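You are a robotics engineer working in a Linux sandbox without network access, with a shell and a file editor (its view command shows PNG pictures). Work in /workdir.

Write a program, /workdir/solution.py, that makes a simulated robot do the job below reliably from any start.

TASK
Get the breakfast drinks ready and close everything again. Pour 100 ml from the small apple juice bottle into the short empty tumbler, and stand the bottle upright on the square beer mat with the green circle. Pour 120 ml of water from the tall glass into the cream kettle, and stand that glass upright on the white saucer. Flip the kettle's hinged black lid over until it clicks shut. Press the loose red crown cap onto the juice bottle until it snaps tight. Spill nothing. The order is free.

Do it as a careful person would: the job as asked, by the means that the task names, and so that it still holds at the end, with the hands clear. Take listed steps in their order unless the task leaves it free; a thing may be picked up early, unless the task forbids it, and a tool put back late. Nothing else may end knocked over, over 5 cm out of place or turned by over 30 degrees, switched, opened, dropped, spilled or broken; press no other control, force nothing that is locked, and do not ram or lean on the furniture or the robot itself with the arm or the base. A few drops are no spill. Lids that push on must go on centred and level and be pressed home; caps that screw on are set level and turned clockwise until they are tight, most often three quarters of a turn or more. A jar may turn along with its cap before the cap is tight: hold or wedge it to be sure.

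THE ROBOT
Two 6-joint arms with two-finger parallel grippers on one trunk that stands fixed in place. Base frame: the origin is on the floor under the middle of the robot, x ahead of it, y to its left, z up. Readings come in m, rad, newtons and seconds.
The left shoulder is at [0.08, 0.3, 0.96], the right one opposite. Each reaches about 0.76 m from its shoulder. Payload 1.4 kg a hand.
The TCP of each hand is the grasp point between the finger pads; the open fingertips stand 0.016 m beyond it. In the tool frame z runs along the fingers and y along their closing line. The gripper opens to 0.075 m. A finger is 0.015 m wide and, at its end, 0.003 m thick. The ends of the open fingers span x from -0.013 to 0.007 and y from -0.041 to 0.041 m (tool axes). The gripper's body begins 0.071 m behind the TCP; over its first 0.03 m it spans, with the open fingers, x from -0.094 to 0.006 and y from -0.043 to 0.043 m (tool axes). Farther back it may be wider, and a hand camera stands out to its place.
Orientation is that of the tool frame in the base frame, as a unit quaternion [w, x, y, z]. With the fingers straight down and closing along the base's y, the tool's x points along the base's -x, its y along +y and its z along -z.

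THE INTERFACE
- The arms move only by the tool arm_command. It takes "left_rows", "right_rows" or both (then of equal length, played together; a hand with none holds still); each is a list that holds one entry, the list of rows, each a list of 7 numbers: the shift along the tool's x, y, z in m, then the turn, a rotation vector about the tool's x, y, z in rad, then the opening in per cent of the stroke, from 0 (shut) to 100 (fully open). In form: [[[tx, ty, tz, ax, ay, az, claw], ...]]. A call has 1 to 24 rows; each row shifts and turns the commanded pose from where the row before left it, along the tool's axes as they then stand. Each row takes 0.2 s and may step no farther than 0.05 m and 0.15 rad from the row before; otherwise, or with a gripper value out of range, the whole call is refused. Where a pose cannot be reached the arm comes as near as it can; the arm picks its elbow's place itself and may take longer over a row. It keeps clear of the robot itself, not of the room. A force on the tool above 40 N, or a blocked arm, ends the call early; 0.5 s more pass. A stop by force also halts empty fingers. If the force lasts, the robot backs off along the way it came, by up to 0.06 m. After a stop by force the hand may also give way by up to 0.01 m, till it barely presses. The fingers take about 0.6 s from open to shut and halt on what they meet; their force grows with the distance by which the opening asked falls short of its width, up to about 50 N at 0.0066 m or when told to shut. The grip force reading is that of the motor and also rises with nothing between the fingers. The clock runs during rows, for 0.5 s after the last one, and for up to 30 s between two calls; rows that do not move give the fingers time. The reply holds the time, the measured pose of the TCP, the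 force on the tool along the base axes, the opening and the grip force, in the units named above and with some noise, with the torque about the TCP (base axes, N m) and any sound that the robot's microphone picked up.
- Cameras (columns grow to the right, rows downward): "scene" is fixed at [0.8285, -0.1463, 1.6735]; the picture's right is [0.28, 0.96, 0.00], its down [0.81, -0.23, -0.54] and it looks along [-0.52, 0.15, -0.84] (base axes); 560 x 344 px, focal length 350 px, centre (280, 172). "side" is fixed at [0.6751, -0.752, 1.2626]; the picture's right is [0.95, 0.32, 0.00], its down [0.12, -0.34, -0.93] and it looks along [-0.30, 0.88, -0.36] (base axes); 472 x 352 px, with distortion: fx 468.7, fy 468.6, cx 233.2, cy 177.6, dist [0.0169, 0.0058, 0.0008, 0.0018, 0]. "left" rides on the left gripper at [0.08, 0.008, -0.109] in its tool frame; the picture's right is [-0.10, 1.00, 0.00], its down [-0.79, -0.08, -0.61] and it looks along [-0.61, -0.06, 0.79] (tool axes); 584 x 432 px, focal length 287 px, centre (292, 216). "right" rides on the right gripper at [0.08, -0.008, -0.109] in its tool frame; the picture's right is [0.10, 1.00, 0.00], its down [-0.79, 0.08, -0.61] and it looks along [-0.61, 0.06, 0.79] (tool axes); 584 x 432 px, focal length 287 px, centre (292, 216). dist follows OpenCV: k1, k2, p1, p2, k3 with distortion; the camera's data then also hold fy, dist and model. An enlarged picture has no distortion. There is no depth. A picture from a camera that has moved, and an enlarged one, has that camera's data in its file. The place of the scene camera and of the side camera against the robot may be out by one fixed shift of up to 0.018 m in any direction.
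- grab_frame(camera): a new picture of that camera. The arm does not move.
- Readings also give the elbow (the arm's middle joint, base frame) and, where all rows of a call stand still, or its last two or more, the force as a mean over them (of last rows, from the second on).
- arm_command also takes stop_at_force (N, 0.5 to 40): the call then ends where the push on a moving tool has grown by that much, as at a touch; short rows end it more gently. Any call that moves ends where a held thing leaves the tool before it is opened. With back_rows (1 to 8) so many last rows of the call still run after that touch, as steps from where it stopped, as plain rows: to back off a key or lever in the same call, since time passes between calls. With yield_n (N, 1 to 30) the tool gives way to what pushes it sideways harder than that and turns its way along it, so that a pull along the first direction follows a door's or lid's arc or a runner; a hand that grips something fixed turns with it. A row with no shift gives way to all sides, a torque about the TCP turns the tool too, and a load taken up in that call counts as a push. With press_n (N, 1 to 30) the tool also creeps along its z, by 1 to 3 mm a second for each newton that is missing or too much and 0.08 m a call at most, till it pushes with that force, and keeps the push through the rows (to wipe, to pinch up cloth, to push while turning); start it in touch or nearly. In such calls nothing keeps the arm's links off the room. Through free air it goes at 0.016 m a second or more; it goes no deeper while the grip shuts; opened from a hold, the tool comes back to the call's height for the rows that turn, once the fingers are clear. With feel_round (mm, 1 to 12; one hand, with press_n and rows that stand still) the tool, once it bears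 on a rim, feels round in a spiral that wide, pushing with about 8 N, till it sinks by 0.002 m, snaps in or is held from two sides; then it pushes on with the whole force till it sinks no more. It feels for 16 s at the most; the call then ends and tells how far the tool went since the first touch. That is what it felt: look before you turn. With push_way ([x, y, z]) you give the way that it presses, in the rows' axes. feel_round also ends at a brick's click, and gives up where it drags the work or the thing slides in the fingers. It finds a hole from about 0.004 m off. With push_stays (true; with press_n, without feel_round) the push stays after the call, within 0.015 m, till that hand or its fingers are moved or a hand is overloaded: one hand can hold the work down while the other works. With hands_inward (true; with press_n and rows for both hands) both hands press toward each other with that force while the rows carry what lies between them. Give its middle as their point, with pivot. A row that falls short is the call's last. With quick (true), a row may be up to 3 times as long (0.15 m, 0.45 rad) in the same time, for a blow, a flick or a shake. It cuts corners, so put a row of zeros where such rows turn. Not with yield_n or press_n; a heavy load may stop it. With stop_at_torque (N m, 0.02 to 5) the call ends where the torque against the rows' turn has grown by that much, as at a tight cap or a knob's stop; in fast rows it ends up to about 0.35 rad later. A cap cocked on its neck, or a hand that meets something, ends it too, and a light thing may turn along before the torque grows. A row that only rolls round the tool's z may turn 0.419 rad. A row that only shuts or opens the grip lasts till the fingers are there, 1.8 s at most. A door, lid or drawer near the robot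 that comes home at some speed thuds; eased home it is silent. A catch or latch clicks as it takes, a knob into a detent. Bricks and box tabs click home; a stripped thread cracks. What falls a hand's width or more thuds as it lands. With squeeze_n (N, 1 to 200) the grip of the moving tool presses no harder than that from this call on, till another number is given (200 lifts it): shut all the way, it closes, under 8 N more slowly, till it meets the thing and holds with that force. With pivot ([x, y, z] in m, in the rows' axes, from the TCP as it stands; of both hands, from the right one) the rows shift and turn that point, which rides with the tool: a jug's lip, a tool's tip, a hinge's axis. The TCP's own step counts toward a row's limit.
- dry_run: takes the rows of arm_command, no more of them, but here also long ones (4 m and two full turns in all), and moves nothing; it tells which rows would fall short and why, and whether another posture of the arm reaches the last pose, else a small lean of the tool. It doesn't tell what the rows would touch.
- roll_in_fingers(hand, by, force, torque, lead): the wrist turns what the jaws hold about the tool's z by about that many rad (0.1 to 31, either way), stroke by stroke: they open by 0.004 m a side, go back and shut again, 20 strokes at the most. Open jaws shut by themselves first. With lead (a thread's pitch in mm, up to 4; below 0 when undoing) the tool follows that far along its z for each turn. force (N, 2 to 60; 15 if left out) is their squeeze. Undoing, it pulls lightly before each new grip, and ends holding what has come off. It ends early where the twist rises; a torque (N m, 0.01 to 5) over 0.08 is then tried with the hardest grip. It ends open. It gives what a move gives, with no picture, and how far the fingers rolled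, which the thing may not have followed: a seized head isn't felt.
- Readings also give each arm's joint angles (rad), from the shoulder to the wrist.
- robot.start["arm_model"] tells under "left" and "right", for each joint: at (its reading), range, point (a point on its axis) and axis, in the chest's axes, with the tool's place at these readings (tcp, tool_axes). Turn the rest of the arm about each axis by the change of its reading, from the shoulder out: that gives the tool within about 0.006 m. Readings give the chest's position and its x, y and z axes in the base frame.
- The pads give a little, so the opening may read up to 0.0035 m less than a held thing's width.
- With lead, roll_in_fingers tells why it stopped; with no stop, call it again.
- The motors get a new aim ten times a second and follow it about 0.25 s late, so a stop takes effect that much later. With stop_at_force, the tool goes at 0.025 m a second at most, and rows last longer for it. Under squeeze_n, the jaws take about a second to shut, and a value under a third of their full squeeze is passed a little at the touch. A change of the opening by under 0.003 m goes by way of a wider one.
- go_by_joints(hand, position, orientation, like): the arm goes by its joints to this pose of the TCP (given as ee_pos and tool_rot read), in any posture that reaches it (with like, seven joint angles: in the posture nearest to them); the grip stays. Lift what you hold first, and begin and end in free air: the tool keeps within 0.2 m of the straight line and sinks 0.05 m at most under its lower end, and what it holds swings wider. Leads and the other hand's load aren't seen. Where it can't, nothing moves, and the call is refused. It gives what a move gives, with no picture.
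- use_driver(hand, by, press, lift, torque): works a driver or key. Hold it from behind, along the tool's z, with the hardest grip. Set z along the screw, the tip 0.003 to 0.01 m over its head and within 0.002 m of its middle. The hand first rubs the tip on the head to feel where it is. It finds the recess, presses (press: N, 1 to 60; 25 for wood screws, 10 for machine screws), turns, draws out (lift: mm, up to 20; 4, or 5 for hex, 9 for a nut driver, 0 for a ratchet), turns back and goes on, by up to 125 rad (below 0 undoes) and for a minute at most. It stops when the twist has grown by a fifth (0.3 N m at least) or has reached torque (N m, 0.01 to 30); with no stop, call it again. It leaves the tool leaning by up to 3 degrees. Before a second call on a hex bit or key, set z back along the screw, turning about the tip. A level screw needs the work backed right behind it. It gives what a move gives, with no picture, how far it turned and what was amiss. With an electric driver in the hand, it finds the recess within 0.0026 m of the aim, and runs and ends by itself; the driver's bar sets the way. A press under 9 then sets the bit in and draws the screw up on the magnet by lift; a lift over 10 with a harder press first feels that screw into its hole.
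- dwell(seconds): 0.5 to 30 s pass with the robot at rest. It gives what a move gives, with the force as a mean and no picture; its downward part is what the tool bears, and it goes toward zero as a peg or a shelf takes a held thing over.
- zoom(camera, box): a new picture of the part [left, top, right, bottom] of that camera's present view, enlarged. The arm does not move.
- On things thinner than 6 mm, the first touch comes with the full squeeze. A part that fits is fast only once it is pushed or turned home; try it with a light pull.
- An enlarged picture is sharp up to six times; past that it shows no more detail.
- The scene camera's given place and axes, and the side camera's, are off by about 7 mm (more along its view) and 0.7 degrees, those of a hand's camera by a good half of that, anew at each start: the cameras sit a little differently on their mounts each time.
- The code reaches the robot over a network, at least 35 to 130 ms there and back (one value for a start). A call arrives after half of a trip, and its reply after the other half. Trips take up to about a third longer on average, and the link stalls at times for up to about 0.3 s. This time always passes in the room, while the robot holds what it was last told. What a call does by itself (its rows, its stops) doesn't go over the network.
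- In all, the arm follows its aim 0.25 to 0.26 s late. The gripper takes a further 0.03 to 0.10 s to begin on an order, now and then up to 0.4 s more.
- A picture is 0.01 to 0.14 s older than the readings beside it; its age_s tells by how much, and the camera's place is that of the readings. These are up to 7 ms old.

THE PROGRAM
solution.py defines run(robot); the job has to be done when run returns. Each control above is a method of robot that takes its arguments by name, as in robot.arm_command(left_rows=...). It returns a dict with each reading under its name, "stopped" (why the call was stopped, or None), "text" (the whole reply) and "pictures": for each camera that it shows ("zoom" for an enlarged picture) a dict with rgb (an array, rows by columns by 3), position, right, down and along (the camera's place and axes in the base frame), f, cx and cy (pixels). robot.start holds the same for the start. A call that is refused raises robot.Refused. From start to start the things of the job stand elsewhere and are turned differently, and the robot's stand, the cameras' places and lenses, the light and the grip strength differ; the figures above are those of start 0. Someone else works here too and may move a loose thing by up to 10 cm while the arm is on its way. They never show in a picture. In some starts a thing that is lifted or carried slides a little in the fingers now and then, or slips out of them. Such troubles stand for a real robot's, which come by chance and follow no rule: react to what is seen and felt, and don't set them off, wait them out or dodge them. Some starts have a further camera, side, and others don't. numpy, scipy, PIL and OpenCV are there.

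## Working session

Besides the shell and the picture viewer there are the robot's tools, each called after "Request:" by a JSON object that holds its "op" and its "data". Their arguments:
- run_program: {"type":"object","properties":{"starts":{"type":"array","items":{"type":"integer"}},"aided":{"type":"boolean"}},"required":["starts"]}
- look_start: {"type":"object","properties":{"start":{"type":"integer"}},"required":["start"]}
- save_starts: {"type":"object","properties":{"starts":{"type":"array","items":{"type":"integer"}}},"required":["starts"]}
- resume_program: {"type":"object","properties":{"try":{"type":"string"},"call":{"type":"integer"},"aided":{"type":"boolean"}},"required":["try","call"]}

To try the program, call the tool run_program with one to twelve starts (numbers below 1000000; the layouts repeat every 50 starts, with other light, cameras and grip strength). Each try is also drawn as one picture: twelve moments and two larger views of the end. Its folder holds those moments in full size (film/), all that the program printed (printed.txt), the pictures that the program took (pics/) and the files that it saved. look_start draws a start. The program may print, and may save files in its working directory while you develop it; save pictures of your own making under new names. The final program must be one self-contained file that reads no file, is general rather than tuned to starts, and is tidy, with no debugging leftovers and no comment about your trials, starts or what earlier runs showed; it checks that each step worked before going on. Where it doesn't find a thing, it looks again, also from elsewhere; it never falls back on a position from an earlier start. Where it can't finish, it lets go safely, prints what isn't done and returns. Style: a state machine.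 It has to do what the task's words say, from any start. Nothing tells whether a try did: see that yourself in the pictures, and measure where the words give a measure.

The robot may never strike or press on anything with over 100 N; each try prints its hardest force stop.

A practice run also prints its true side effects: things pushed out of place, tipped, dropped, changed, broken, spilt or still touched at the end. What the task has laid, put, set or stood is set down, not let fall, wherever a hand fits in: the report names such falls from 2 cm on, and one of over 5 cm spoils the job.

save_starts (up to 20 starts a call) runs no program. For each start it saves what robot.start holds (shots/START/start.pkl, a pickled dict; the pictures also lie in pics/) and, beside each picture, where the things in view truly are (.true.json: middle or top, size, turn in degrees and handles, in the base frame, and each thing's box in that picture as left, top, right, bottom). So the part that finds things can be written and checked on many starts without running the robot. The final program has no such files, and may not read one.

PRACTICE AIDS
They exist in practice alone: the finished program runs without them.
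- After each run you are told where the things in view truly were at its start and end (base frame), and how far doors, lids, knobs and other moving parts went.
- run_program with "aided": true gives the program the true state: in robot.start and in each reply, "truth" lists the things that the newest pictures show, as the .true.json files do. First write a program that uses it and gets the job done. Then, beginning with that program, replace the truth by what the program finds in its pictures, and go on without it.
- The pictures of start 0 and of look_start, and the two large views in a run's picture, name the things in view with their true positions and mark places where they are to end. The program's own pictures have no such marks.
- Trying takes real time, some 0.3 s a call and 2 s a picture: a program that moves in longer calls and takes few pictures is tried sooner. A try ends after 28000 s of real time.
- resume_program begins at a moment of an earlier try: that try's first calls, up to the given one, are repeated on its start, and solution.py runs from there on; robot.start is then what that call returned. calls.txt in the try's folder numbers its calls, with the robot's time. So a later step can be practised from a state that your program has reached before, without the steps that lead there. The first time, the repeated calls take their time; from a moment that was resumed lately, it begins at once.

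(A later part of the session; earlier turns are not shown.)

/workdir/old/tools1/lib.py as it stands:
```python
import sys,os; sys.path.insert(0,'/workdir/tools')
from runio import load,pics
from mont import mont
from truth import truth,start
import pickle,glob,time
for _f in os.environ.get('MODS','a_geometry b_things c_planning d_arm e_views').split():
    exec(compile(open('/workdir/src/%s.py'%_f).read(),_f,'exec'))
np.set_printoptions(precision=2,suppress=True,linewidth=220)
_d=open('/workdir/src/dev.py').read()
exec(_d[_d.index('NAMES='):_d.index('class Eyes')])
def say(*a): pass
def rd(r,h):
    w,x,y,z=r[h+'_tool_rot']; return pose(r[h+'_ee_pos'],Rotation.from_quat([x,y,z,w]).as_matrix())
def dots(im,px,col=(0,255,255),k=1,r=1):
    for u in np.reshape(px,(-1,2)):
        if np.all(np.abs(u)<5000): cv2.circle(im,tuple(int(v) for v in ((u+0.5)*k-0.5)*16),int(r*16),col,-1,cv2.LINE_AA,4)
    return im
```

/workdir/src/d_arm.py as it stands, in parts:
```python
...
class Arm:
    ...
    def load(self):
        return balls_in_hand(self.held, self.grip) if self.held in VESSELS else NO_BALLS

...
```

```bash
cd /workdir; cat runs/016_start1/out.txt | cut -c1-260
```

```text
[0] STATE withdraw None t 0.0
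[4] STATE survey None t 8.0
[28]       locate kettle ['scene', 'left', 'left', 'left', 'left', 'left', 'right', 'right', 'right', 'right', 'right'] reach 0.34 moved [4.4, -216.4, 0.0] q 0.69 seen 6.65 err [0.4, -1.1, 1.1]
[28]       locate glass ['scene', 'left', 'left', 'left', 'left', 'left', 'right', 'right', 'right', 'right', 'right'] reach 0.34 moved [26.8, -13.2, 0.0] q 0.63 seen 7.93 err [1.8, -0.2]
[28]       locate tumbler ['scene', 'left', 'left', 'left', 'left', 'left', 'right', 'right', 'right', 'right', 'right'] reach 0.34 moved [52.0, 100.8, 0.0] q 0.57 seen 5.99 err [1.0, -1.2]
[28]       locate bottle ['scene', 'left', 'left', 'left', 'left', 'left', 'right', 'right', 'right', 'right', 'right'] reach 0.34 moved [-75.6, 128.0, 0.0] q 0.44 seen 7.96 err [0.4, 0.0]
[35]    survey fitting 0.94 of 47 {'cap': [-1.0, 0.5], 'mat': [-1.5, 0.3], 'saucer': [0.1, 0.2], 'kettle': [0.2, 0.2, 1.1], 'glass': [0.5, 1.2], 'tumbler': [0.1, -0.5], 'bottle': [-1.4, 0.9]}
[36]       level bottle ['scene'] 0.1173 216.3 ml q 0.68 seen 1.00 rival 0.64
[37]       level glass ['scene'] 0.0980 193.9 ml q 0.77 seen 1.00 rival 0.55
[37]    order bottle [25.1, 29.6]
[37]    order glass [29.6, 25.1]
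[37] STATE clear_hands survey t 52.5
[37] STATE choose survey t 52.5
[37] STATE take_vessel glass t 52.5
[38]       locate saucer ['scene'] reach 0.035 moved [0.0, -0.6, 0.0] q 0.97 seen 0.71 err [0.1, -0.4]
[39]       locate kettle ['scene'] reach 0.035 moved [-1.2, -0.4, 0.0] q 0.76 seen 1.00 err [-1.0, -0.2, 0.4]
[40]       locate glass ['scene'] reach 0.035 moved [0.0, 0.0, 0.0] q 0.72 seen 0.89 err [0.5, 1.2]
[41]       locate tumbler ['scene'] reach 0.035 moved [1.8, 0.0, 0.0] q 0.75 seen 0.85 err [1.9, -0.5]
[42]       locate bottle ['scene'] reach 0.035 moved [0.6, 0.0, 0.0] q 0.72 seen 1.00 err [-0.8, 0.9]
[42]    plan glass left [29.6] [4.9, 0.0, 109.1] pitch 10
[46]       locate glass ['scene', 'left'] reach 0.035 moved [0.6, 0.0, 0.0] q 0.51 seen 1.51 err [1.1, 1.2]
[54]       locate glass ['scene', 'left'] reach 0.035 moved [0.0, -1.2, 0.0] q 0.52 seen 1.48 err [0.5, -0.0]
[55]    grasp glass width 0.059 tool err [0.8, -1.0, -0.1]
[56]    !!! MOVED highball glass [0.545, 0.047, 0.824] [0.544, 0.048, 0.878] arm_command
[57] STATE carry_to_receiver glass t 100.2
[59]       grip glass slide 2.8 [2.0, 0.0, 2.0] q 0.51 seen 1.45 model err [-0.9, 0.5, -0.8, 'tilt 0.4/0'] fit err [1.1, 0.1, 1.2, 'tilt 0.4/0']
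[60]       locate kettle ['scene'] reach 0.035 moved [0.0, 1.4, 0.0] q 0.79 seen 1.00 err [0.2, 1.6, -0.6]
[61]       locate tumbler ['scene'] reach 0.035 moved [-7.6, -26.4, 0.0] q 0.68 seen 0.35 err [-7.5, -26.9]
[62]       locate bottle ['scene'] reach 0.035 moved [1.8, 1.2, 0.0] q 0.32 seen 0.14 err [0.4, 2.1]
[62]    pour plan [28.4] way/turn [ 47. -78.] [54.0, 20.1, 10.7]
[62]    !!! MOVED highball glass [0.544, 0.048, 0.878] [0.408, -0.267, 1.081] arm_command
[63] STATE pour_pulse glass t 106.0
[65]       grip glass slide 3.0 [2.0, -2.0, -1.0] q 0.47 seen 1.45 model err [0.9, 1.6, 1.6, 'tilt 0.9/1'] fit err [1.5, -1.2, 0.7, 'tilt 0.9/1']
[66]       locate kettle ['scene'] reach 0.035 moved [0.6, 1.4, 0.0] q 0.74 seen 0.78 err [0.8, 1.6, -0.1]
[66]    !!! MOVED highball glass [0.408, -0.267, 1.081] [0.439, -0.233, 1.028] arm_command
[67]    !!! MOVED highball glass [0.439, -0.233, 1.028] [0.443, -0.23, 1.017] go_by_joints
[71]    ready: tool err [-0.2, -0.2, 0.2] true err [2.5, 3.2, -0.5, 'tilt 54.0/54']
[71]    PULSE glass peak 78.89 error 0.00 expect 110.0 from 193.9
[71]    !!! MOVED highball glass [0.447, -0.224, 0.999] [0.443, -0.233, 1.022] arm_command
[72]    !!! MOVED highball glass [0.443, -0.233, 1.022] [0.409, -0.267, 1.076] arm_command
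[75]       level glass ['scene'] 0.0498 81.3 ml q 0.67 seen 0.83 rival 0.55
[75]    POURED glass 112.6 (expected 110.0) error now 0.30
[75] STATE pour_pulse glass t 122.5
[77]       grip glass slide 4.6 [4.0, -2.0, 1.0] q 0.51 seen 1.45 model err [-0.1, 2.1, 2.2, 'tilt 0.5/0'] fit err [2.2, -1.7, 3.2, 'tilt 0.5/0']
[78]       locate kettle ['scene'] reach 0.035 moved [0.0, 0.8, 0.0] q 0.77 seen 0.78 err [0.2, 1.0, 0.4]
[78]    !!! MOVED highball glass [0.409, -0.268, 1.076] [0.439, -0.232, 1.025] arm_command
[82]    ready: tool err [-0.3, -0.6, 0.9] true err [2.4, 3.9, 0.1, 'tilt 53.8/54']
[82]    PULSE glass peak 78.26 error 0.30 expect 7.3 from 81.3
[82]    !!! MOVED highball glass [0.447, -0.225, 0.999] [0.443, -0.231, 1.022] arm_command
[83]    !!! MOVED highball glass [0.443, -0.231, 1.022] [0.409, -0.267, 1.075] arm_command
[86]       level glass ['scene'] 0.0483 77.9 ml q 0.64 seen 0.85 rival 0.64
[86]    POURED glass 116.0 (expected 119.9) error now -0.50
[86] STATE carry_to_stand glass t 138.3
[87]       locate kettle ['scene'] reach 0.035 moved [0.6, 1.4, 0.0] q 0.77 seen 0.76 err [0.8, 1.6, -0.1]
[88]       locate tumbler ['scene'] reach 0.035 moved [1.8, -0.2, 0.0] q 0.70 seen 1.00 err [1.9, -0.7]
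[89]       locate bottle ['scene'] reach 0.035 moved [0.6, 0.0, 0.0] q 0.72 seen 1.00 err [-0.8, 0.9]
[89]    stand plan [34.8]
[89]    !!! MOVED highball glass [0.409, -0.268, 1.075] [0.28, -0.19, 0.888] arm_command
[92]       grip glass slide 9.8 [5.0, -2.0, 6.4] q 0.52 seen 1.48 model err [1.4, 2.6, 1.5, 'tilt 0.2/0'] fit err [1.6, -3.7, 7.9, 'tilt 0.7/0']
[93]       locate saucer ['scene'] reach 0.035 moved [0.0, -0.6, 0.0] q 0.96 seen 0.54 err [0.1, -0.4]
[93] STATE carry_to_stand glass t 142.0
[94]       locate kettle ['scene'] reach 0.035 moved [0.0, 1.4, 0.0] q 0.78 seen 1.00 err [0.2, 1.6, -0.1]
[95]       locate tumbler ['scene'] reach 0.035 moved [1.8, -0.2, 0.0] q 0.71 seen 1.00 err [1.9, -0.7]
[96]       locate bottle ['scene'] reach 0.035 moved [0.6, 0.0, 0.0] q 0.72 seen 1.00 err [-0.8, 0.9]
[96]    stand plan [31.7]
[96]    !!! MOVED highball glass [0.28, -0.19, 0.888] [0.28, -0.184, 0.881] arm_command
[99]       grip glass slide 6.9 [4.8, -2.0, 4.6] q 0.51 seen 1.55 model err [1.2, -3.7, 7.7, 'tilt 0.2/1'] fit err [0.6, -7.8, 12.3, 'tilt 0.9/1']
[100]       locate saucer ['scene'] reach 0.035 moved [0.0, -0.6, 0.0] q 0.96 seen 0.54 err [0.1, -0.4]
[100]    !!! MOVED highball glass [0.28, -0.184, 0.881] [0.279, -0.183, 0.861] go_by_joints
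[101]    !!! MOVED highball glass [0.279, -0.183, 0.861] [0.279, -0.184, 0.846] go_by_joints
[102]    !!! MOVED highball glass [0.279, -0.184, 0.846] [0.279, -0.183, 0.829] go_by_joints
[105]    down: tool err [-0.4, -3.1, 9.5] true err [1.0, -5.8, 8.6, 'tilt 2.1/1']
[107] STATE check_stand glass t 153.3
[110]       locate glass ['scene', 'left'] reach 0.035 moved [0.6, 7.6, 0.0] q 0.41 seen 1.49 err [1.3, 0.1]
[112]    lookout glass right merit -0.13 [ 0.2946 -0.2563  0.9527]
[114]       locate glass ['scene', 'left', 'right'] reach 0.13 moved [0.0, 9.0, 0.0] q 0.47 seen 2.38 err [0.7, 1.5]
[117]       locate glass ['scene', 'left', 'right', 'scene', 'left', 'right'] reach 0.008 moved [0.0, -0.6, 0.0] q 0.42 seen 4.26 err [0.7, 0.9]
[118]    standing off by [0.5, 1.7, 6.0] true [0.1, -0.8]
[118] STATE clear_hands glass t 165.1
[119] STATE choose glass t 169.9
[119] STATE shut_lid lid t 169.9
[120]       locate kettle ['scene'] reach 0.035 moved [0.0, 1.4, 0.0] q 0.79 seen 1.00 err [0.2, 1.6, -0.1]
[121]       locate tumbler ['scene'] reach 0.035 moved [1.8, -0.2, 0.0] q 0.70 seen 1.00 err [1.9, -0.7]
[122]       locate bottle ['scene'] reach 0.035 moved [0.6, 0.0, 0.0] q 0.72 seen 1.00 err [-0.8, 0.9]
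[123]       locate glass ['scene'] reach 0.035 moved [0.6, -0.6, 0.0] q 0.71 seen 0.89 err [1.3, 0.3]
[123]    lid plan left [37.2, 34.8]
[127]       locate kettle ['scene', 'left'] reach 0.035 moved [0.0, 0.8, 0.0] q 0.65 seen 1.48 err [0.2, 1.0, 0.4]
[128]    REPLY arm_command None ['heard: click']
[130] STATE clear_hands lid t 183.4
[131] STATE choose lid t 188.4
[131] STATE take_vessel bottle t 188.4
[132]       locate mat ['scene'] reach 0.035 moved [-0.6, 0.0, 0.0] q 0.97 seen 0.71 err [-2.1, 0.3]
[133]       locate kettle ['scene'] reach 0.035 moved [-0.6, 0.0, 0.0] q 0.80 seen 1.00 err [-0.4, 0.2, -0.1]
[134]       locate tumbler ['scene'] reach 0.035 moved [1.8, -0.2, 0.0] q 0.71 seen 1.00 err [1.9, -0.7]
[135]       locate bottle ['scene'] reach 0.035 moved [0.6, 0.0, 0.0] q 0.72 seen 1.00 err [-0.8, 0.9]
[136]       locate glass ['scene'] reach 0.035 moved [0.6, -2.0, 0.0] q 0.72 seen 0.88 err [1.3, -1.1]
[136]    plan bottle right [25.1] [4.7, 0.0, 80.2] pitch 21
[140]       locate bottle ['scene', 'right'] reach 0.035 moved [2.8, -3.2, 0.0] q 0.35 seen 1.61 err [1.4, -2.3]
[148]       locate bottle ['scene', 'right'] reach 0.035 moved [1.4, 0.6, 0.0] q 0.62 seen 1.11 err [0.0, 1.5]
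[149]    grasp bottle width 0.0548 tool err [-0.3, -0.3, -0.7]
[150]    REPLY arm_command stopped in row 7 (right hand): the arm was blocked; the commanded pose is now the measured one ['stops so far: 1', 'stopped in row 7 (right hand): the arm was blocked; the commanded pose is now the measured one']
[151]    REPLY go_by_joints None ['stops so far: 1']
[152]    REPLY arm_command None ['stops so far: 1']
[153]    REPLY go_by_joints None ['stops so far: 1']
[153] TROUBLE the bottle slipped out of the fingers
[153] STATE recover bottle t 212.5
[153] STATE clear_hands bottle t 212.5
[153]    !!! MOVED apple juice bottle [0.443, 0.19, 0.841] [0.38, 0.111, 0.869] arm_command
[154]    REPLY arm_command None ['stops so far: 1']
[154]    !!! MOVED apple juice bottle [0.38, 0.111, 0.869] [0.182, -0.408, 0.96] arm_command
[154]    !!! MOVED highball glass [0.281, -0.186, 0.827] [0.229, -0.272, 0.776] arm_command
[154]    !!! MOVED left saucer [0.281, -0.187, 0.753] [0.282, -0.188, 0.765] arm_command
[155]    REPLY arm_command None ['stops so far: 1']
[155] STATE choose bottle t 220.4
[155] STATE take_vessel bottle t 220.4
[156]       locate mat ['scene'] reach 0.035 moved [0.0, -0.6, 0.0] q 0.99 seen 1.00 err [-1.5, -0.3]
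[157]       locate kettle ['scene'] reach 0.035 moved [-0.6, 0.0, 0.0] q 0.80 seen 1.00 err [-0.4, 0.2, -0.1]
[158]       locate tumbler ['scene'] reach 0.035 moved [1.8, -0.2, 0.0] q 0.71 seen 1.00 err [1.9, -0.7]
[159]       locate glass ['scene'] reach 0.035 moved [28.6, -24.0, 0.0] q 0.26 seen 1.00 err [81.3, 62.9]
[160]    lookout glass right merit -0.13 [ 0.2618 -0.2423  0.954 ]
[160]    !!! MOVED apple juice bottle [0.186, -0.412, 0.959] [-9.934, 400.81, -59.966] arm_command
[161]    REPLY arm_command stopped in row 2 (right hand): the held thing left the tool; the commanded pose is now the measured one ['heard: crash', 'stops so far: 1', 'stopped in row 2 (right hand): the held thing left the tool; the commanded pose is now the m
[162]    REPLY go_by_joints None ['stops so far: 1']
[162] TROUBLE stopped in row 2 (right hand): the held thing left the tool; the commanded pose is now the measured one
[162] STATE recover bottle t 223.3
[162] STATE clear_hands bottle t 223.3
[163]    REPLY arm_command None ['stops so far: 1']
[163] STATE choose bottle t 224.1
[163] STATE take_vessel bottle t 224.1
[164]       locate mat ['scene'] reach 0.035 moved [0.0, -0.6, 0.0] q 0.99 seen 1.00 err [-1.5, -0.3]
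[165]       locate kettle ['scene'] reach 0.035 moved [-0.6, 0.0, 0.0] q 0.80 seen 1.00 err [-0.4, 0.2, -0.1]
[166]       locate tumbler ['scene'] reach 0.035 moved [1.8, -0.2, 0.0] q 0.71 seen 1.00 err [1.9, -0.7]
[167]    lookout glass right merit -0.13 [ 0.2712 -0.244   0.9528]
[168]    REPLY arm_command None ['stops so far: 1']
[169]       locate glass ['scene', 'right'] reach 0.13 moved [88.4, -6.6, 0.0] q 0.21 seen 1.88 err [141.1, 80.3]
[170]    REPLY arm_command None ['stops so far: 1']
[170]    lookout glass left merit -0.22 [ 0.2863 -0.1179  0.9613]
[171]    REPLY arm_command None ['stops so far: 1']
[172]       locate glass ['scene', 'right', 'left'] reach 0.13 moved [89.6, 30.4, 0.0] q 0.14 seen 3.00 err [142.3, 117.3]
[173]    REPLY arm_command None ['stops so far: 1']
[173]    lookout glass left merit -0.51 [0.1601 0.045  1.1124]
[174]    REPLY arm_command None ['stops so far: 1']
[175]       locate glass ['scene', 'right', 'left', 'left'] reach 0.30000000000000004 moved [173.6, -215.0, 0.0] q 0.23 seen 2.22 err [226.3, -128.1]
[176]    REPLY arm_command None ['stops so far: 1']
[176] TROUBLE the glass is not to be found
[176] STATE recover bottle t 252.2
[176] STATE clear_hands bottle t 252.2
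[176] STATE choose bottle t 252.2
[176] STATE take_vessel bottle t 252.2
[177]       locate mat ['scene'] reach 0.035 moved [0.0, -0.6, 0.0] q 0.99 seen 1.00 err [-1.5, -0.3]
[178]       locate kettle ['scene'] reach 0.035 moved [-0.6, 0.0, 0.0] q 0.81 seen 1.00 err [-0.4, 0.2, -0.1]
[179]       locate tumbler ['scene'] reach 0.035 moved [1.8, -0.2, 0.0] q 0.72 seen 1.00 err [1.9, -0.7]
[180]    lookout glass right merit -0.13 [ 0.2712 -0.244   0.9528]
[181]    REPLY arm_command None ['stops so far: 1']
[182]       locate glass ['scene', 'right'] reach 0.13 moved [90.4, -5.8, 0.0] q 0.21 seen 1.88 err [143.1, 81.1]
[183]    REPLY arm_command None ['stops so far: 1']
[183]    lookout glass left merit -0.22 [ 0.2863 -0.1179  0.9613]
[184]    REPLY arm_command None ['stops so far: 1']
[185]       locate glass ['scene', 'right', 'left'] reach 0.13 moved [103.8, 23.6, 0.0] q 0.12 seen 3.00 err [156.5, 110.5]
[186]    REPLY arm_command None ['stops so far: 1']
[186]    lookout glass left merit -0.51 [0.1601 0.045  1.1124]
[187]    REPLY arm_command None ['stops so far: 1']
[188]       locate glass ['scene', 'right', 'left', 'left'] reach 0.30000000000000004 moved [174.0, -215.0, 0.0] q 0.20 seen 2.31 err [226.7, -128.1]
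[189]    REPLY arm_command None ['stops so far: 1']
[189] TROUBLE the glass is not to be found
[189] STATE recover bottle t 280.3
[189] STATE clear_hands bottle t 280.3
[189] STATE choose bottle t 280.3
[189] STATE finish bottle t 280.3
```

View /workdir/runs/016_start1/film.png

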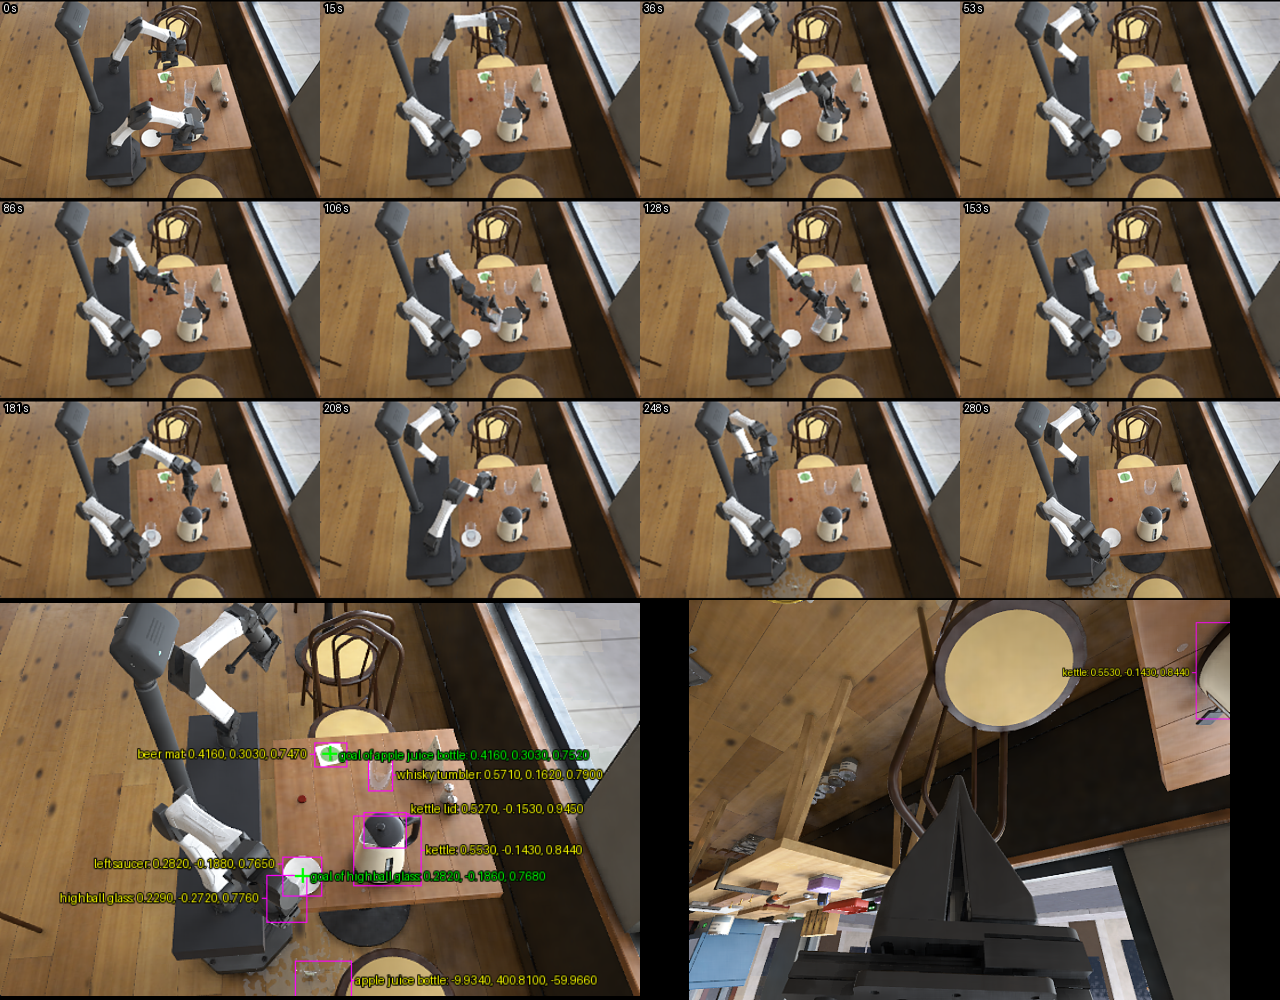

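```bash
cd /workdir; cat > /tmp/a.py <<'E'
exec(open('/workdir/tools/lib.py').read())
L=load('016_start1')
np.set_printoptions(precision=4)
for i in range(147,162):
    n,kw,r,dt=L[i]
    t={x['name']:x for x in r.get('truth') or []}
    b=t.get('apple juice bottle')
    print(i,n,r.get('time'),r['right_ee_pos'],r['right_tool_rot'],r['right_width'],r['right_finger_force'],r['right_contact_force'],b and (b['centre'],b.get('tilt')))
    if 149<=i<=153: print('    ',{k:(np.round(v,4).tolist()) for k,v in kw.items() if k!='hand'}); print('   ',r['right_joint angles'])
E
python3 /tmp/a.py; grep -v MOVED runs/016_start8/out.txt | cut -c1-220 | grep -v "locate.*\['scene'\]"
```

```text
[0] STATE withdraw None t 0.0
[4] STATE survey None t 8.0
[28]       locate kettle ['scene', 'left', 'left', 'left', 'left', 'left', 'right', 'right', 'right', 'right', 'right'] reach 0.34 moved [74.4, -171.0, 0.0] q 0.59 seen 6.54 err [-0.6, 0.5, 1.0]
[28]       locate glass ['scene', 'left', 'left', 'left', 'left', 'left', 'right', 'right', 'right', 'right', 'right'] reach 0.34 moved [-128.0, -68.0, 0.0] q 0.67 seen 10.06 err [-3.0, -0.0]
[28]       locate tumbler ['scene', 'left', 'left', 'left', 'left', 'left', 'right', 'right', 'right', 'right', 'right'] reach 0.34 moved [107.0, 214.0, 0.0] q 0.53 seen 6.15 err [-1.0, 2.0]
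[28]       locate bottle ['scene', 'left', 'left', 'left', 'left', 'left', 'right', 'right', 'right', 'right', 'right'] reach 0.34 moved [153.4, 72.8, 0.0] q 0.48 seen 6.78 err [0.4, -0.2]
[35]    survey fitting 0.89 of 53 {'cap': [-3.3, 0.3], 'mat': [-2.6, 0.7], 'saucer': [-4.0, -0.6], 'kettle': [-2.4, -1.6, 1.0], 'glass': [-4.1, -0.2], 'tumbler': [-0.7, -0.6], 'bottle': [-1.1, -0.9]}
[36]       level bottle ['scene'] 0.1183 217.7 ml q 0.60 seen 1.00 rival 0.51
[37]       level glass ['scene'] 0.0980 193.9 ml q 0.75 seen 1.00 rival 0.31
[37]    order bottle [23.7, 29.6]
[37]    order glass [29.6, 23.7]
[37] STATE clear_hands survey t 52.0
[37] STATE choose survey t 52.0
[37] STATE take_vessel bottle t 52.0
[39]    lookout mat left merit -0.13 [0.4434 0.3124 0.8673]
[41]       locate mat ['scene', 'left'] reach 0.13 moved [0.6, -1.4, 0.0] q 0.95 seen 1.25 err [-2.0, -0.7]
[43]       locate mat ['scene', 'left', 'scene', 'left'] reach 0.008 moved [0.0, 0.0, 0.0] q 0.86 seen 2.50 err [-2.0, -0.7]
[48]    plan bottle left [23.6] [4.7, 0.0, 80.2] pitch 21
[51]       locate bottle ['scene', 'left'] reach 0.035 moved [0.0, 0.0, 0.0] q 0.66 seen 1.77 err [-1.1, -0.9]
[57]       locate bottle ['scene', 'left'] reach 0.035 moved [0.0, 1.8, 0.0] q 0.57 seen 1.31 err [-1.1, 0.9]
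[58]    grasp bottle width 0.0542 tool err [0.3, -1.0, 0.6]
[60]    REPLY arm_command stopped in row 7 (left hand): the arm was blocked; the commanded pose is now the measured one ['stops so far: 1', 'stopped in row 7 (left hand): the arm was blocked; the commanded pose is now th
[61]    REPLY go_by_joints None ['stops so far: 1']
[61] STATE carry_to_receiver bottle t 109.5
[63]       grip bottle slide 2.8 [0.0, 2.0, -2.0] q 0.51 seen 1.26 model err [-1.5, -1.2, 0.5, 'tilt 1.9/2'] fit err [-1.1, 0.7, -1.5, 'tilt 1.9/2']
[66]    pour plan [27.9] way/turn [-109.   76.] [64.0, 19.0, -6.5]
[67]    REPLY arm_command None ['stops so far: 1']
[67] STATE pour_pulse bottle t 115.2
[69]       grip bottle slide 4.1 [-2.0, 2.0, 3.0] q 0.36 seen 1.24 model err [-0.2, 0.8, 0.5, 'tilt 0.2/0'] fit err [-0.8, 3.5, 3.5, 'tilt 0.2/0']
[71]    REPLY arm_command None ['stops so far: 1']
[72]    REPLY go_by_joints None ['stops so far: 1']
[73]    REPLY go_by_joints None ['stops so far: 1']
[74]    REPLY go_by_joints None ['stops so far: 1']
[75]    REPLY go_by_joints None ['stops so far: 1']
[75]    ready: tool err [0.4, 0.2, 1.0] true err [-1.4, -3.0, -0.9, 'tilt 69.0/69']
[75]    PULSE bottle peak 87.18 error 0.00 expect 75.0 from 217.7
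[76]    REPLY arm_command None ['stops so far: 1']
[77]    REPLY arm_command None ['stops so far: 1']
[78]    REPLY dwell None ['stops so far: 1']
[79]       level tumbler ['scene'] 0.0343 67.8 ml q 0.57 seen 1.00 rival 0.49
[79]    POURED bottle 67.8 (expected 75.0) error now -0.63
[79] STATE pour_pulse bottle t 132.7
[81]       grip bottle slide 8.3 [-4.0, 2.0, -7.0] q 0.40 seen 1.21 model err [1.4, 2.3, 3.6, 'tilt 0.4/0'] fit err [-0.8, 6.3, -3.4, 'tilt 0.4/0']
[83]    REPLY arm_command None ['stops so far: 1']
[84]    REPLY go_by_joints None ['stops so far: 1']
[85]    REPLY go_by_joints None ['stops so far: 1']
[86]    REPLY go_by_joints None ['stops so far: 1']
[86]    ready: tool err [0.1, -0.1, -0.5] true err [-0.7, -3.3, -0.3, 'tilt 68.8/69']
[86]    PULSE bottle peak 88.81 error -0.63 expect 32.1 from 149.9
[87]    REPLY arm_command None ['stops so far: 1']
[88]    REPLY arm_command None ['stops so far: 1']
[89]    REPLY dwell None ['stops so far: 1']
[90]       level tumbler ['scene'] 0.0430 100.0 ml q 0.58 seen 1.00 rival 0.40
[90]    POURED bottle 100.0 (expected 99.9) error now -0.63
[90] STATE carry_to_stand bottle t 149.8
[93]    stand plan [21.9]
[94]    REPLY arm_command None ['stops so far: 1']
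[96]       grip bottle slide 2.8 [0.0, 2.0, 2.0] q 0.49 seen 1.24 model err [-2.0, -2.3, 0.9, 'tilt 0.2/0'] fit err [-2.7, -0.4, 2.9, 'tilt 0.2/0']
[98]    lookout mat right merit -0.26 [0.3006 0.0542 1.0326]
[99]    REPLY arm_command None ['stops so far: 1']
[100]       locate mat ['scene', 'right'] reach 0.13 moved [0.2, 2.4, 0.0] q 0.93 seen 1.27 err [-1.8, 1.7]
[102]       locate mat ['scene', 'right', 'scene', 'right'] reach 0.008 moved [1.4, 2.0, 0.0] q 0.78 seen 2.73 err [-0.4, 3.7]
[103]    REPLY arm_command None ['stops so far: 1']
[104]    REPLY go_by_joints None ['stops so far: 1']
[105]    REPLY go_by_joints None ['stops so far: 1']
[106]    REPLY go_by_joints None ['stops so far: 1']
[107]    REPLY arm_command None ['stops so far: 1']
[108]    REPLY arm_command None ['stops so far: 1']
[108]    down: tool err [-0.9, 0.3, -0.5] true err [-3.1, -1.4, -0.5, 'tilt 0.6/0']
[109]    REPLY arm_command None ['stops so far: 1']
[110]    REPLY go_by_joints None ['stops so far: 1']
[110] STATE check_stand bottle t 172.7
[111]    REPLY arm_command None ['stops so far: 1']
[113]       locate bottle ['scene', 'left'] reach 0.035 moved [-0.8, 1.4, 0.0] q 0.41 seen 1.59 err [-3.0, 0.1]
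[113]    standing off by [-1.7, -4.0, 2.0] true [-0.4, 2.7]
[113] STATE clear_hands bottle t 175.3
[114]    REPLY arm_command None ['stops so far: 1']
[114] STATE choose bottle t 179.2
[114] STATE take_cap cap t 179.2
[119]    cap plan left [30.5, -557.3]
[120]    REPLY arm_command None ['stops so far: 1']
[122]       locate cap ['scene', 'left'] reach 0.035 moved [0.0, 0.0, 0.0] q 0.79 seen 2.00 err [-3.3, 0.3]
[123]    REPLY arm_command None ['stops so far: 1']
[124]    REPLY go_by_joints None ['stops so far: 1']
[125]    REPLY go_by_joints None ['stops so far: 1']
[126]    REPLY arm_command None ['stops so far: 1']
[128]       locate cap ['scene', 'left'] reach 0.035 moved [2.6, 0.6, 0.0] q 0.74 seen 1.29 err [-0.7, 0.9]
[129]    REPLY arm_command None ['stops so far: 1']
[129]    grasp cap width 0.0287 tool err [-0.6, 0.5, -0.8]
[130]       cap in hand [3.2, 0.6, 0.0] q 0.81 grip [-6.7, 0.6, 13.7] err [-0.3, 0.7, -1.0, 'tilt 0.0/0']
[131]    REPLY arm_command None ['stops so far: 1']
[131] STATE aim_cap cap t 192.9
[132]    REPLY arm_command None ['stops so far: 1']
[133]    REPLY go_by_joints None ['stops so far: 1']
[135]       locate bottle ['scene', 'left'] reach 0.035 moved [1.4, 1.4, 0.0] q 0.52 seen 1.79 err [-0.8, 0.1]
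[136]       cap in hand [0.0, -0.8, -0.2] q 0.80 grip [-6.7, -0.2, 13.9] err [1.8, -0.3, 1.0, 'tilt 0.2/1']
[137]    REPLY arm_command None ['stops so far: 1']
[137]       lower 0.032 model [-1.3, -0.7, 0.2] true cap-mouth ([-5.0, 0.0, 33.0], 1, 0)
[138]       mouth [3.2, 0.6, 0.0] q 0.69 seen 0.72 err [1.0, -0.7] cap err [1.6, -2.0, -0.8, 'tilt 0.3/1']
[139]    REPLY arm_command None ['stops so far: 1']
[139]       lower 0.022 model [0.3, 0.5, 0.2] true cap-mouth ([0.0, 0.0, 23.0], 1, 0)
[140]       mouth [-0.2, 1.8, 0.0] q 0.81 seen 0.56 err [0.8, 1.1] cap err [1.3, -0.2, -0.8, 'tilt 0.1/1']
[141]    REPLY arm_command None ['stops so far: 1']
[141]       lower 0.014 model [-0.8, 0.5, -2.6] true cap-mouth ([-1.0, 2.0, 11.0], 1, 0)
[142]    REPLY arm_command None ['stops so far: 1']
[142]       lower 0.009 model [-0.4, -0.6, -1.8] true cap-mouth ([0.0, 2.0, 8.0], 1, 0)
[143]    REPLY arm_command None ['stops so far: 1']
[143]       lower 0.005 model [0.1, 0.5, -1.5] true cap-mouth ([0.0, 2.0, 4.0], 1, 0)
[144]    REPLY arm_command None ['stops so far: 1']
[144]       lower 0.003 model [-0.4, 0.3, -1.1] true cap-mouth ([0.0, 2.0, 2.0], 1, 0)
[144] STATE press_cap cap t 206.2
[145]    REPLY arm_command None ['stops so far: 1']
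[146]    REPLY arm_command None ['stops so far: 1']
[146]       press 1 model [0.1, 0.3, -0.1] true cap-mouth ([0.0, 2.0, -0.0], 1, 0)
[147]    REPLY arm_command None ['stops so far: 1']
[147]       press 2 model [0.1, 1.3, -0.4] true cap-mouth ([0.0, 2.0, -0.0], 2, 0)
[148]    REPLY arm_command None ['stops so far: 1']
[148]       press 4 model [0.2, 0.5, -0.7] true cap-mouth ([0.0, 2.0, -0.0], 2, 0)
[149]    REPLY arm_command None ['stops so far: 1']
[149]       press 6 model [0.2, 0.5, -0.7] true cap-mouth ([0.0, 2.0, -0.0], 1, 0)
[150]    REPLY arm_command None ['stops so far: 1']
[150]       press 8 model [0.2, 0.6, -1.0] true cap-mouth ([0.0, 2.0, -0.0], 1, 0)
[151]    REPLY arm_command None ['stops so far: 1']
[151]       press 10 model [0.6, 0.0, -1.4] true cap-mouth ([0.0, 2.0, -0.0], 3, 0)
[152]    REPLY arm_command None ['stops so far: 1']
[152]       press 12 model [0.8, 0.4, -1.8] true cap-mouth ([0.0, 2.0, -1.0], 5, 0)
[153]    REPLY arm_command None ['stops so far: 1']
[153]       press 14 model [1.2, 0.4, -2.3] true cap-mouth ([0.0, 2.0, -1.0], 6, 0)
[154]    REPLY arm_command None ['heard: snap', 'stops so far: 1']
[154]       press 16 model [1.1, -0.9, -5.2] true cap-mouth ([0.0, 1.0, -4.0], 3, 0)
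[155]    REPLY arm_command None ['stops so far: 1']
[156]    REPLY arm_command None ['stops so far: 1']
[157]    REPLY go_by_joints None ['stops so far: 1']
[157]    capped ([0.0, 0.0, -4.0], 0, 0)
[157] STATE clear_hands cap t 226.0
[158]    REPLY arm_command None ['stops so far: 1']
[159]    REPLY arm_command None ['stops so far: 1']
[159] STATE choose cap t 232.0
[159] STATE take_vessel glass t 232.0
[165]    lookout bottle left merit -0.15 [0.3838 0.3458 1.0027]
[166]    REPLY arm_command None ['stops so far: 1']
[167]       locate bottle ['scene', 'left'] reach 0.13 moved [-4.4, 5.0, 0.0] q 0.48 seen 1.82 err [-3.6, 6.1]
[169]       locate bottle ['scene', 'left', 'scene', 'left'] reach 0.008 moved [-1.8, 1.2, 0.0] q 0.44 seen 3.64 err [-5.4, 7.3]
[170]    REPLY arm_command None ['stops so far: 1']
[170]    plan glass right [29.6] [4.9, 0.0, 109.1] pitch 10
[171]    REPLY arm_command None ['stops so far: 1']
[172]    REPLY go_by_joints None ['stops so far: 1']
[174]       locate glass ['scene', 'right'] reach 0.035 moved [0.6, 0.0, 0.0] q 0.45 seen 1.65 err [-3.5, -0.2]
[175]    REPLY arm_command None ['stops so far: 1']
[176]    REPLY go_by_joints None ['stops so far: 1']
[177]    REPLY go_by_joints None ['stops so far: 1']
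[178]    REPLY arm_command None ['stops so far: 1']
[180]       locate glass ['scene', 'right'] reach 0.035 moved [-1.2, 0.0, 0.0] q 0.40 seen 1.46 err [-5.3, -0.2]
[181]    REPLY arm_command None ['stops so far: 1']
[181]    grasp glass width 0.0593 tool err [1.1, 0.2, 0.1]
[182]    REPLY arm_command None ['stops so far: 1']
[183]    REPLY arm_command None ['stops so far: 1']
[183] STATE carry_to_receiver glass t 260.8
[185]       grip glass slide 5.4 [2.0, -0.0, 5.0] q 0.42 seen 1.31 model err [-2.6, -3.0, -0.6, 'tilt 0.1/1'] fit err [-1.4, -1.4, 4.4, 'tilt 0.1/1']
[188]    pour plan [28.8] way/turn [120. -77.] [54.4, 17.3, 2.5]
[189]    REPLY arm_command None ['stops so far: 1']
[189] STATE pour_pulse glass t 266.7
[191]       grip glass slide 8.3 [7.0, -2.0, 4.0] q 0.50 seen 1.48 model err [-6.7, -1.4, -1.5, 'tilt 0.8/1'] fit err [0.4, -0.1, 2.6, 'tilt 0.8/1']
[192] STATE carry_to_receiver glass t 266.7
[194]       grip glass slide 0.0 [0.0, 0.0, 0.0] q 0.50 seen 1.48 model err [0.4, -0.1, 2.6, 'tilt 0.8/1'] fit err [0.4, -0.1, 2.6, 'tilt 0.8/1']
[197]    pour plan [29.2] way/turn [114. -82.] [54.7, 18.4, 4.3]
[198]    REPLY arm_command None ['stops so far: 1']
[198] STATE pour_pulse glass t 270.0
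[200]       grip glass slide 2.0 [0.0, 0.0, -2.0] q 0.45 seen 1.48 model err [0.6, 0.1, 4.6, 'tilt 0.6/0'] fit err [0.6, 0.1, 2.6, 'tilt 0.6/0']
[202]    REPLY arm_command None ['stops so far: 1']
[203]    REPLY go_by_joints None ['stops so far: 1']
[204]    REPLY go_by_joints None ['stops so far: 1']
[205]    REPLY go_by_joints None ['stops so far: 1']
[205]    ready: tool err [-0.2, -0.3, 2.0] true err [0.1, 4.5, 0.8, 'tilt 53.5/54']
[205]    PULSE glass peak 78.89 error 0.00 expect 110.0 from 193.9
[206]    REPLY arm_command None ['stops so far: 1']
[207]    REPLY arm_command None ['stops so far: 1']
[208]    REPLY dwell None ['stops so far: 1']
[209]       level glass ['scene'] 0.0473 75.6 ml q 0.57 seen 0.79 rival 0.78
[209]    POURED glass 118.3 (expected 110.0) error now 0.96
[209] STATE carry_to_stand glass t 285.5
[212]    stand plan [32.4]
[213]    REPLY arm_command None ['stops so far: 1']
[215]       grip glass slide 6.2 [-5.0, -2.0, -3.0] q 0.48 seen 1.50 model err [1.0, 2.9, 2.1, 'tilt 0.5/1'] fit err [-4.5, 2.7, -0.9, 'tilt 0.5/1']
[217]    REPLY go_by_joints None ['stops so far: 1']
[218]    REPLY go_by_joints None ['stops so far: 1']
[219]    REPLY go_by_joints None ['stops so far: 1']
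[220]    REPLY arm_command None ['stops so far: 1']
[221]    REPLY arm_command None ['stops so far: 1']
[221]    down: tool err [0.3, -0.3, 2.1] true err [1.7, 3.2, 1.1, 'tilt 0.8/1']
[222]    REPLY arm_command None ['stops so far: 1']
[223]    REPLY go_by_joints None ['stops so far: 1']
[223] STATE check_stand glass t 298.3
[224]    REPLY arm_command None ['stops so far: 1']
[226]       locate glass ['scene', 'right'] reach 0.035 moved [-5.0, -2.6, 0.0] q 0.43 seen 1.63 err [-4.2, 0.7]
[226]    standing off by [1.8, -0.1, 6.0] true [-1.0, 3.4]
[226] STATE clear_hands glass t 300.9
[227]    REPLY arm_command None ['stops so far: 1']
[227] STATE choose glass t 304.4
[227] STATE shut_lid lid t 304.4
[231]    lid plan left [45.2, 40.2]
[232]    REPLY arm_command None ['stops so far: 1']
[234]       locate kettle ['scene', 'left'] reach 0.035 moved [-1.2, 4.6, 0.0] q 0.65 seen 1.58 err [-3.6, 3.0, 1.2]
[235]    REPLY arm_command None ['heard: click', 'stops so far: 1']
[236]    REPLY dwell None ['stops so far: 1']
[237]    REPLY arm_command None ['stops so far: 1']
[237] STATE clear_hands lid t 315.6
[238]    REPLY arm_command None ['stops so far: 1']
[238] STATE choose lid t 320.2
[238] STATE finish lid t 320.2Traceback (most recent call last):
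  File "/tmp/a.py", line 5, in <module>
    n,kw,r,dt=L[i]
    ^^^^^^^^^
ValueError: not enough values to unpack (expected 4, got 3)
```

```bash
cd /workdir; cat tools/runio.py; sed -i 's/n,kw,r,dt=L\[i\]/n,kw,r=L[i][:3]/' /tmp/a.py; python3 /tmp/a.py
```

```text
import pickle,glob,json,os,re,sys
import numpy as np, cv2
from PIL import Image
sys.path.insert(0,'/workdir/src')
def load(run):
    """list of (index,name,kw,reply) with rgb attached to pictures"""
    d=run if os.path.isdir(run) else '/workdir/runs/'+run
    L=[];fh=open(d+'/log.pkl','rb')
    while True:
        try: e=pickle.load(fh)
        except Exception: break
        L+=e if isinstance(e,list) else [e]
    files=sorted(f for f in glob.glob(d+'/pics/*.png') if re.match(r'\d+_(left|right|scene|side|zoom)\.png',os.path.basename(f)))
    files.sort(key=lambda f:int(os.path.basename(f).split('_')[0]))
    out=[];state={}
    first=[f for f in files if os.path.basename(f).startswith('000_')]; rest=[f for f in files if f not in first]
    k=0
    for i,(name,kw,rep,dt) in enumerate(L):
        state.update({a:b for a,b in rep.items() if a not in('pictures','truth')})
        for c,p in rep['pictures'].items():
            if name=='start': f=d+'/pics/000_%s.png'%c
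            else:
                f=rest[k] if k<len(rest) else None; k+=1
            p['file']=f; p['cam']=kw.get('camera',c); p['state']=dict(state); p['truth']=rep.get('truth'); p['i']=i; p['zoom']=(c=='zoom')
        out.append((name,kw,rep))
    return out
def pics(run,cam=None):
    P=[]
    for name,kw,rep in load(run):
        for c,p in rep['pictures'].items():
            if (cam is None or p['cam']==cam) and p['file'] and os.path.exists(p['file']):
                p['rgb']=np.array(Image.open(p['file']).convert('RGB')); P.append(p)
    return P
def axes(p):
    M=np.array([p['right'],p['down'],p['along']]); U,_,V=np.linalg.svd(M); return U@V
def proj(p,X):
    c=(np.asarray(X)-p['position'])@axes(p).T
    return np.stack([p['cx']+p['f']*c[...,0]/c[...,2],p['cy']+p['f']*c[...,1]/c[...,2]],-1)Traceback (most recent call last):
  File "/tmp/a.py", line 8, in <module>
    print(i,n,r.get('time'),r['right_ee_pos'],r['right_tool_rot'],r['right_width'],r['right_finger_force'],r['right_contact_force'],b and (b['centre'],b.get('tilt')))
                            ~^^^^^^^^^^^^^^^^
KeyError: 'right_ee_pos'
```

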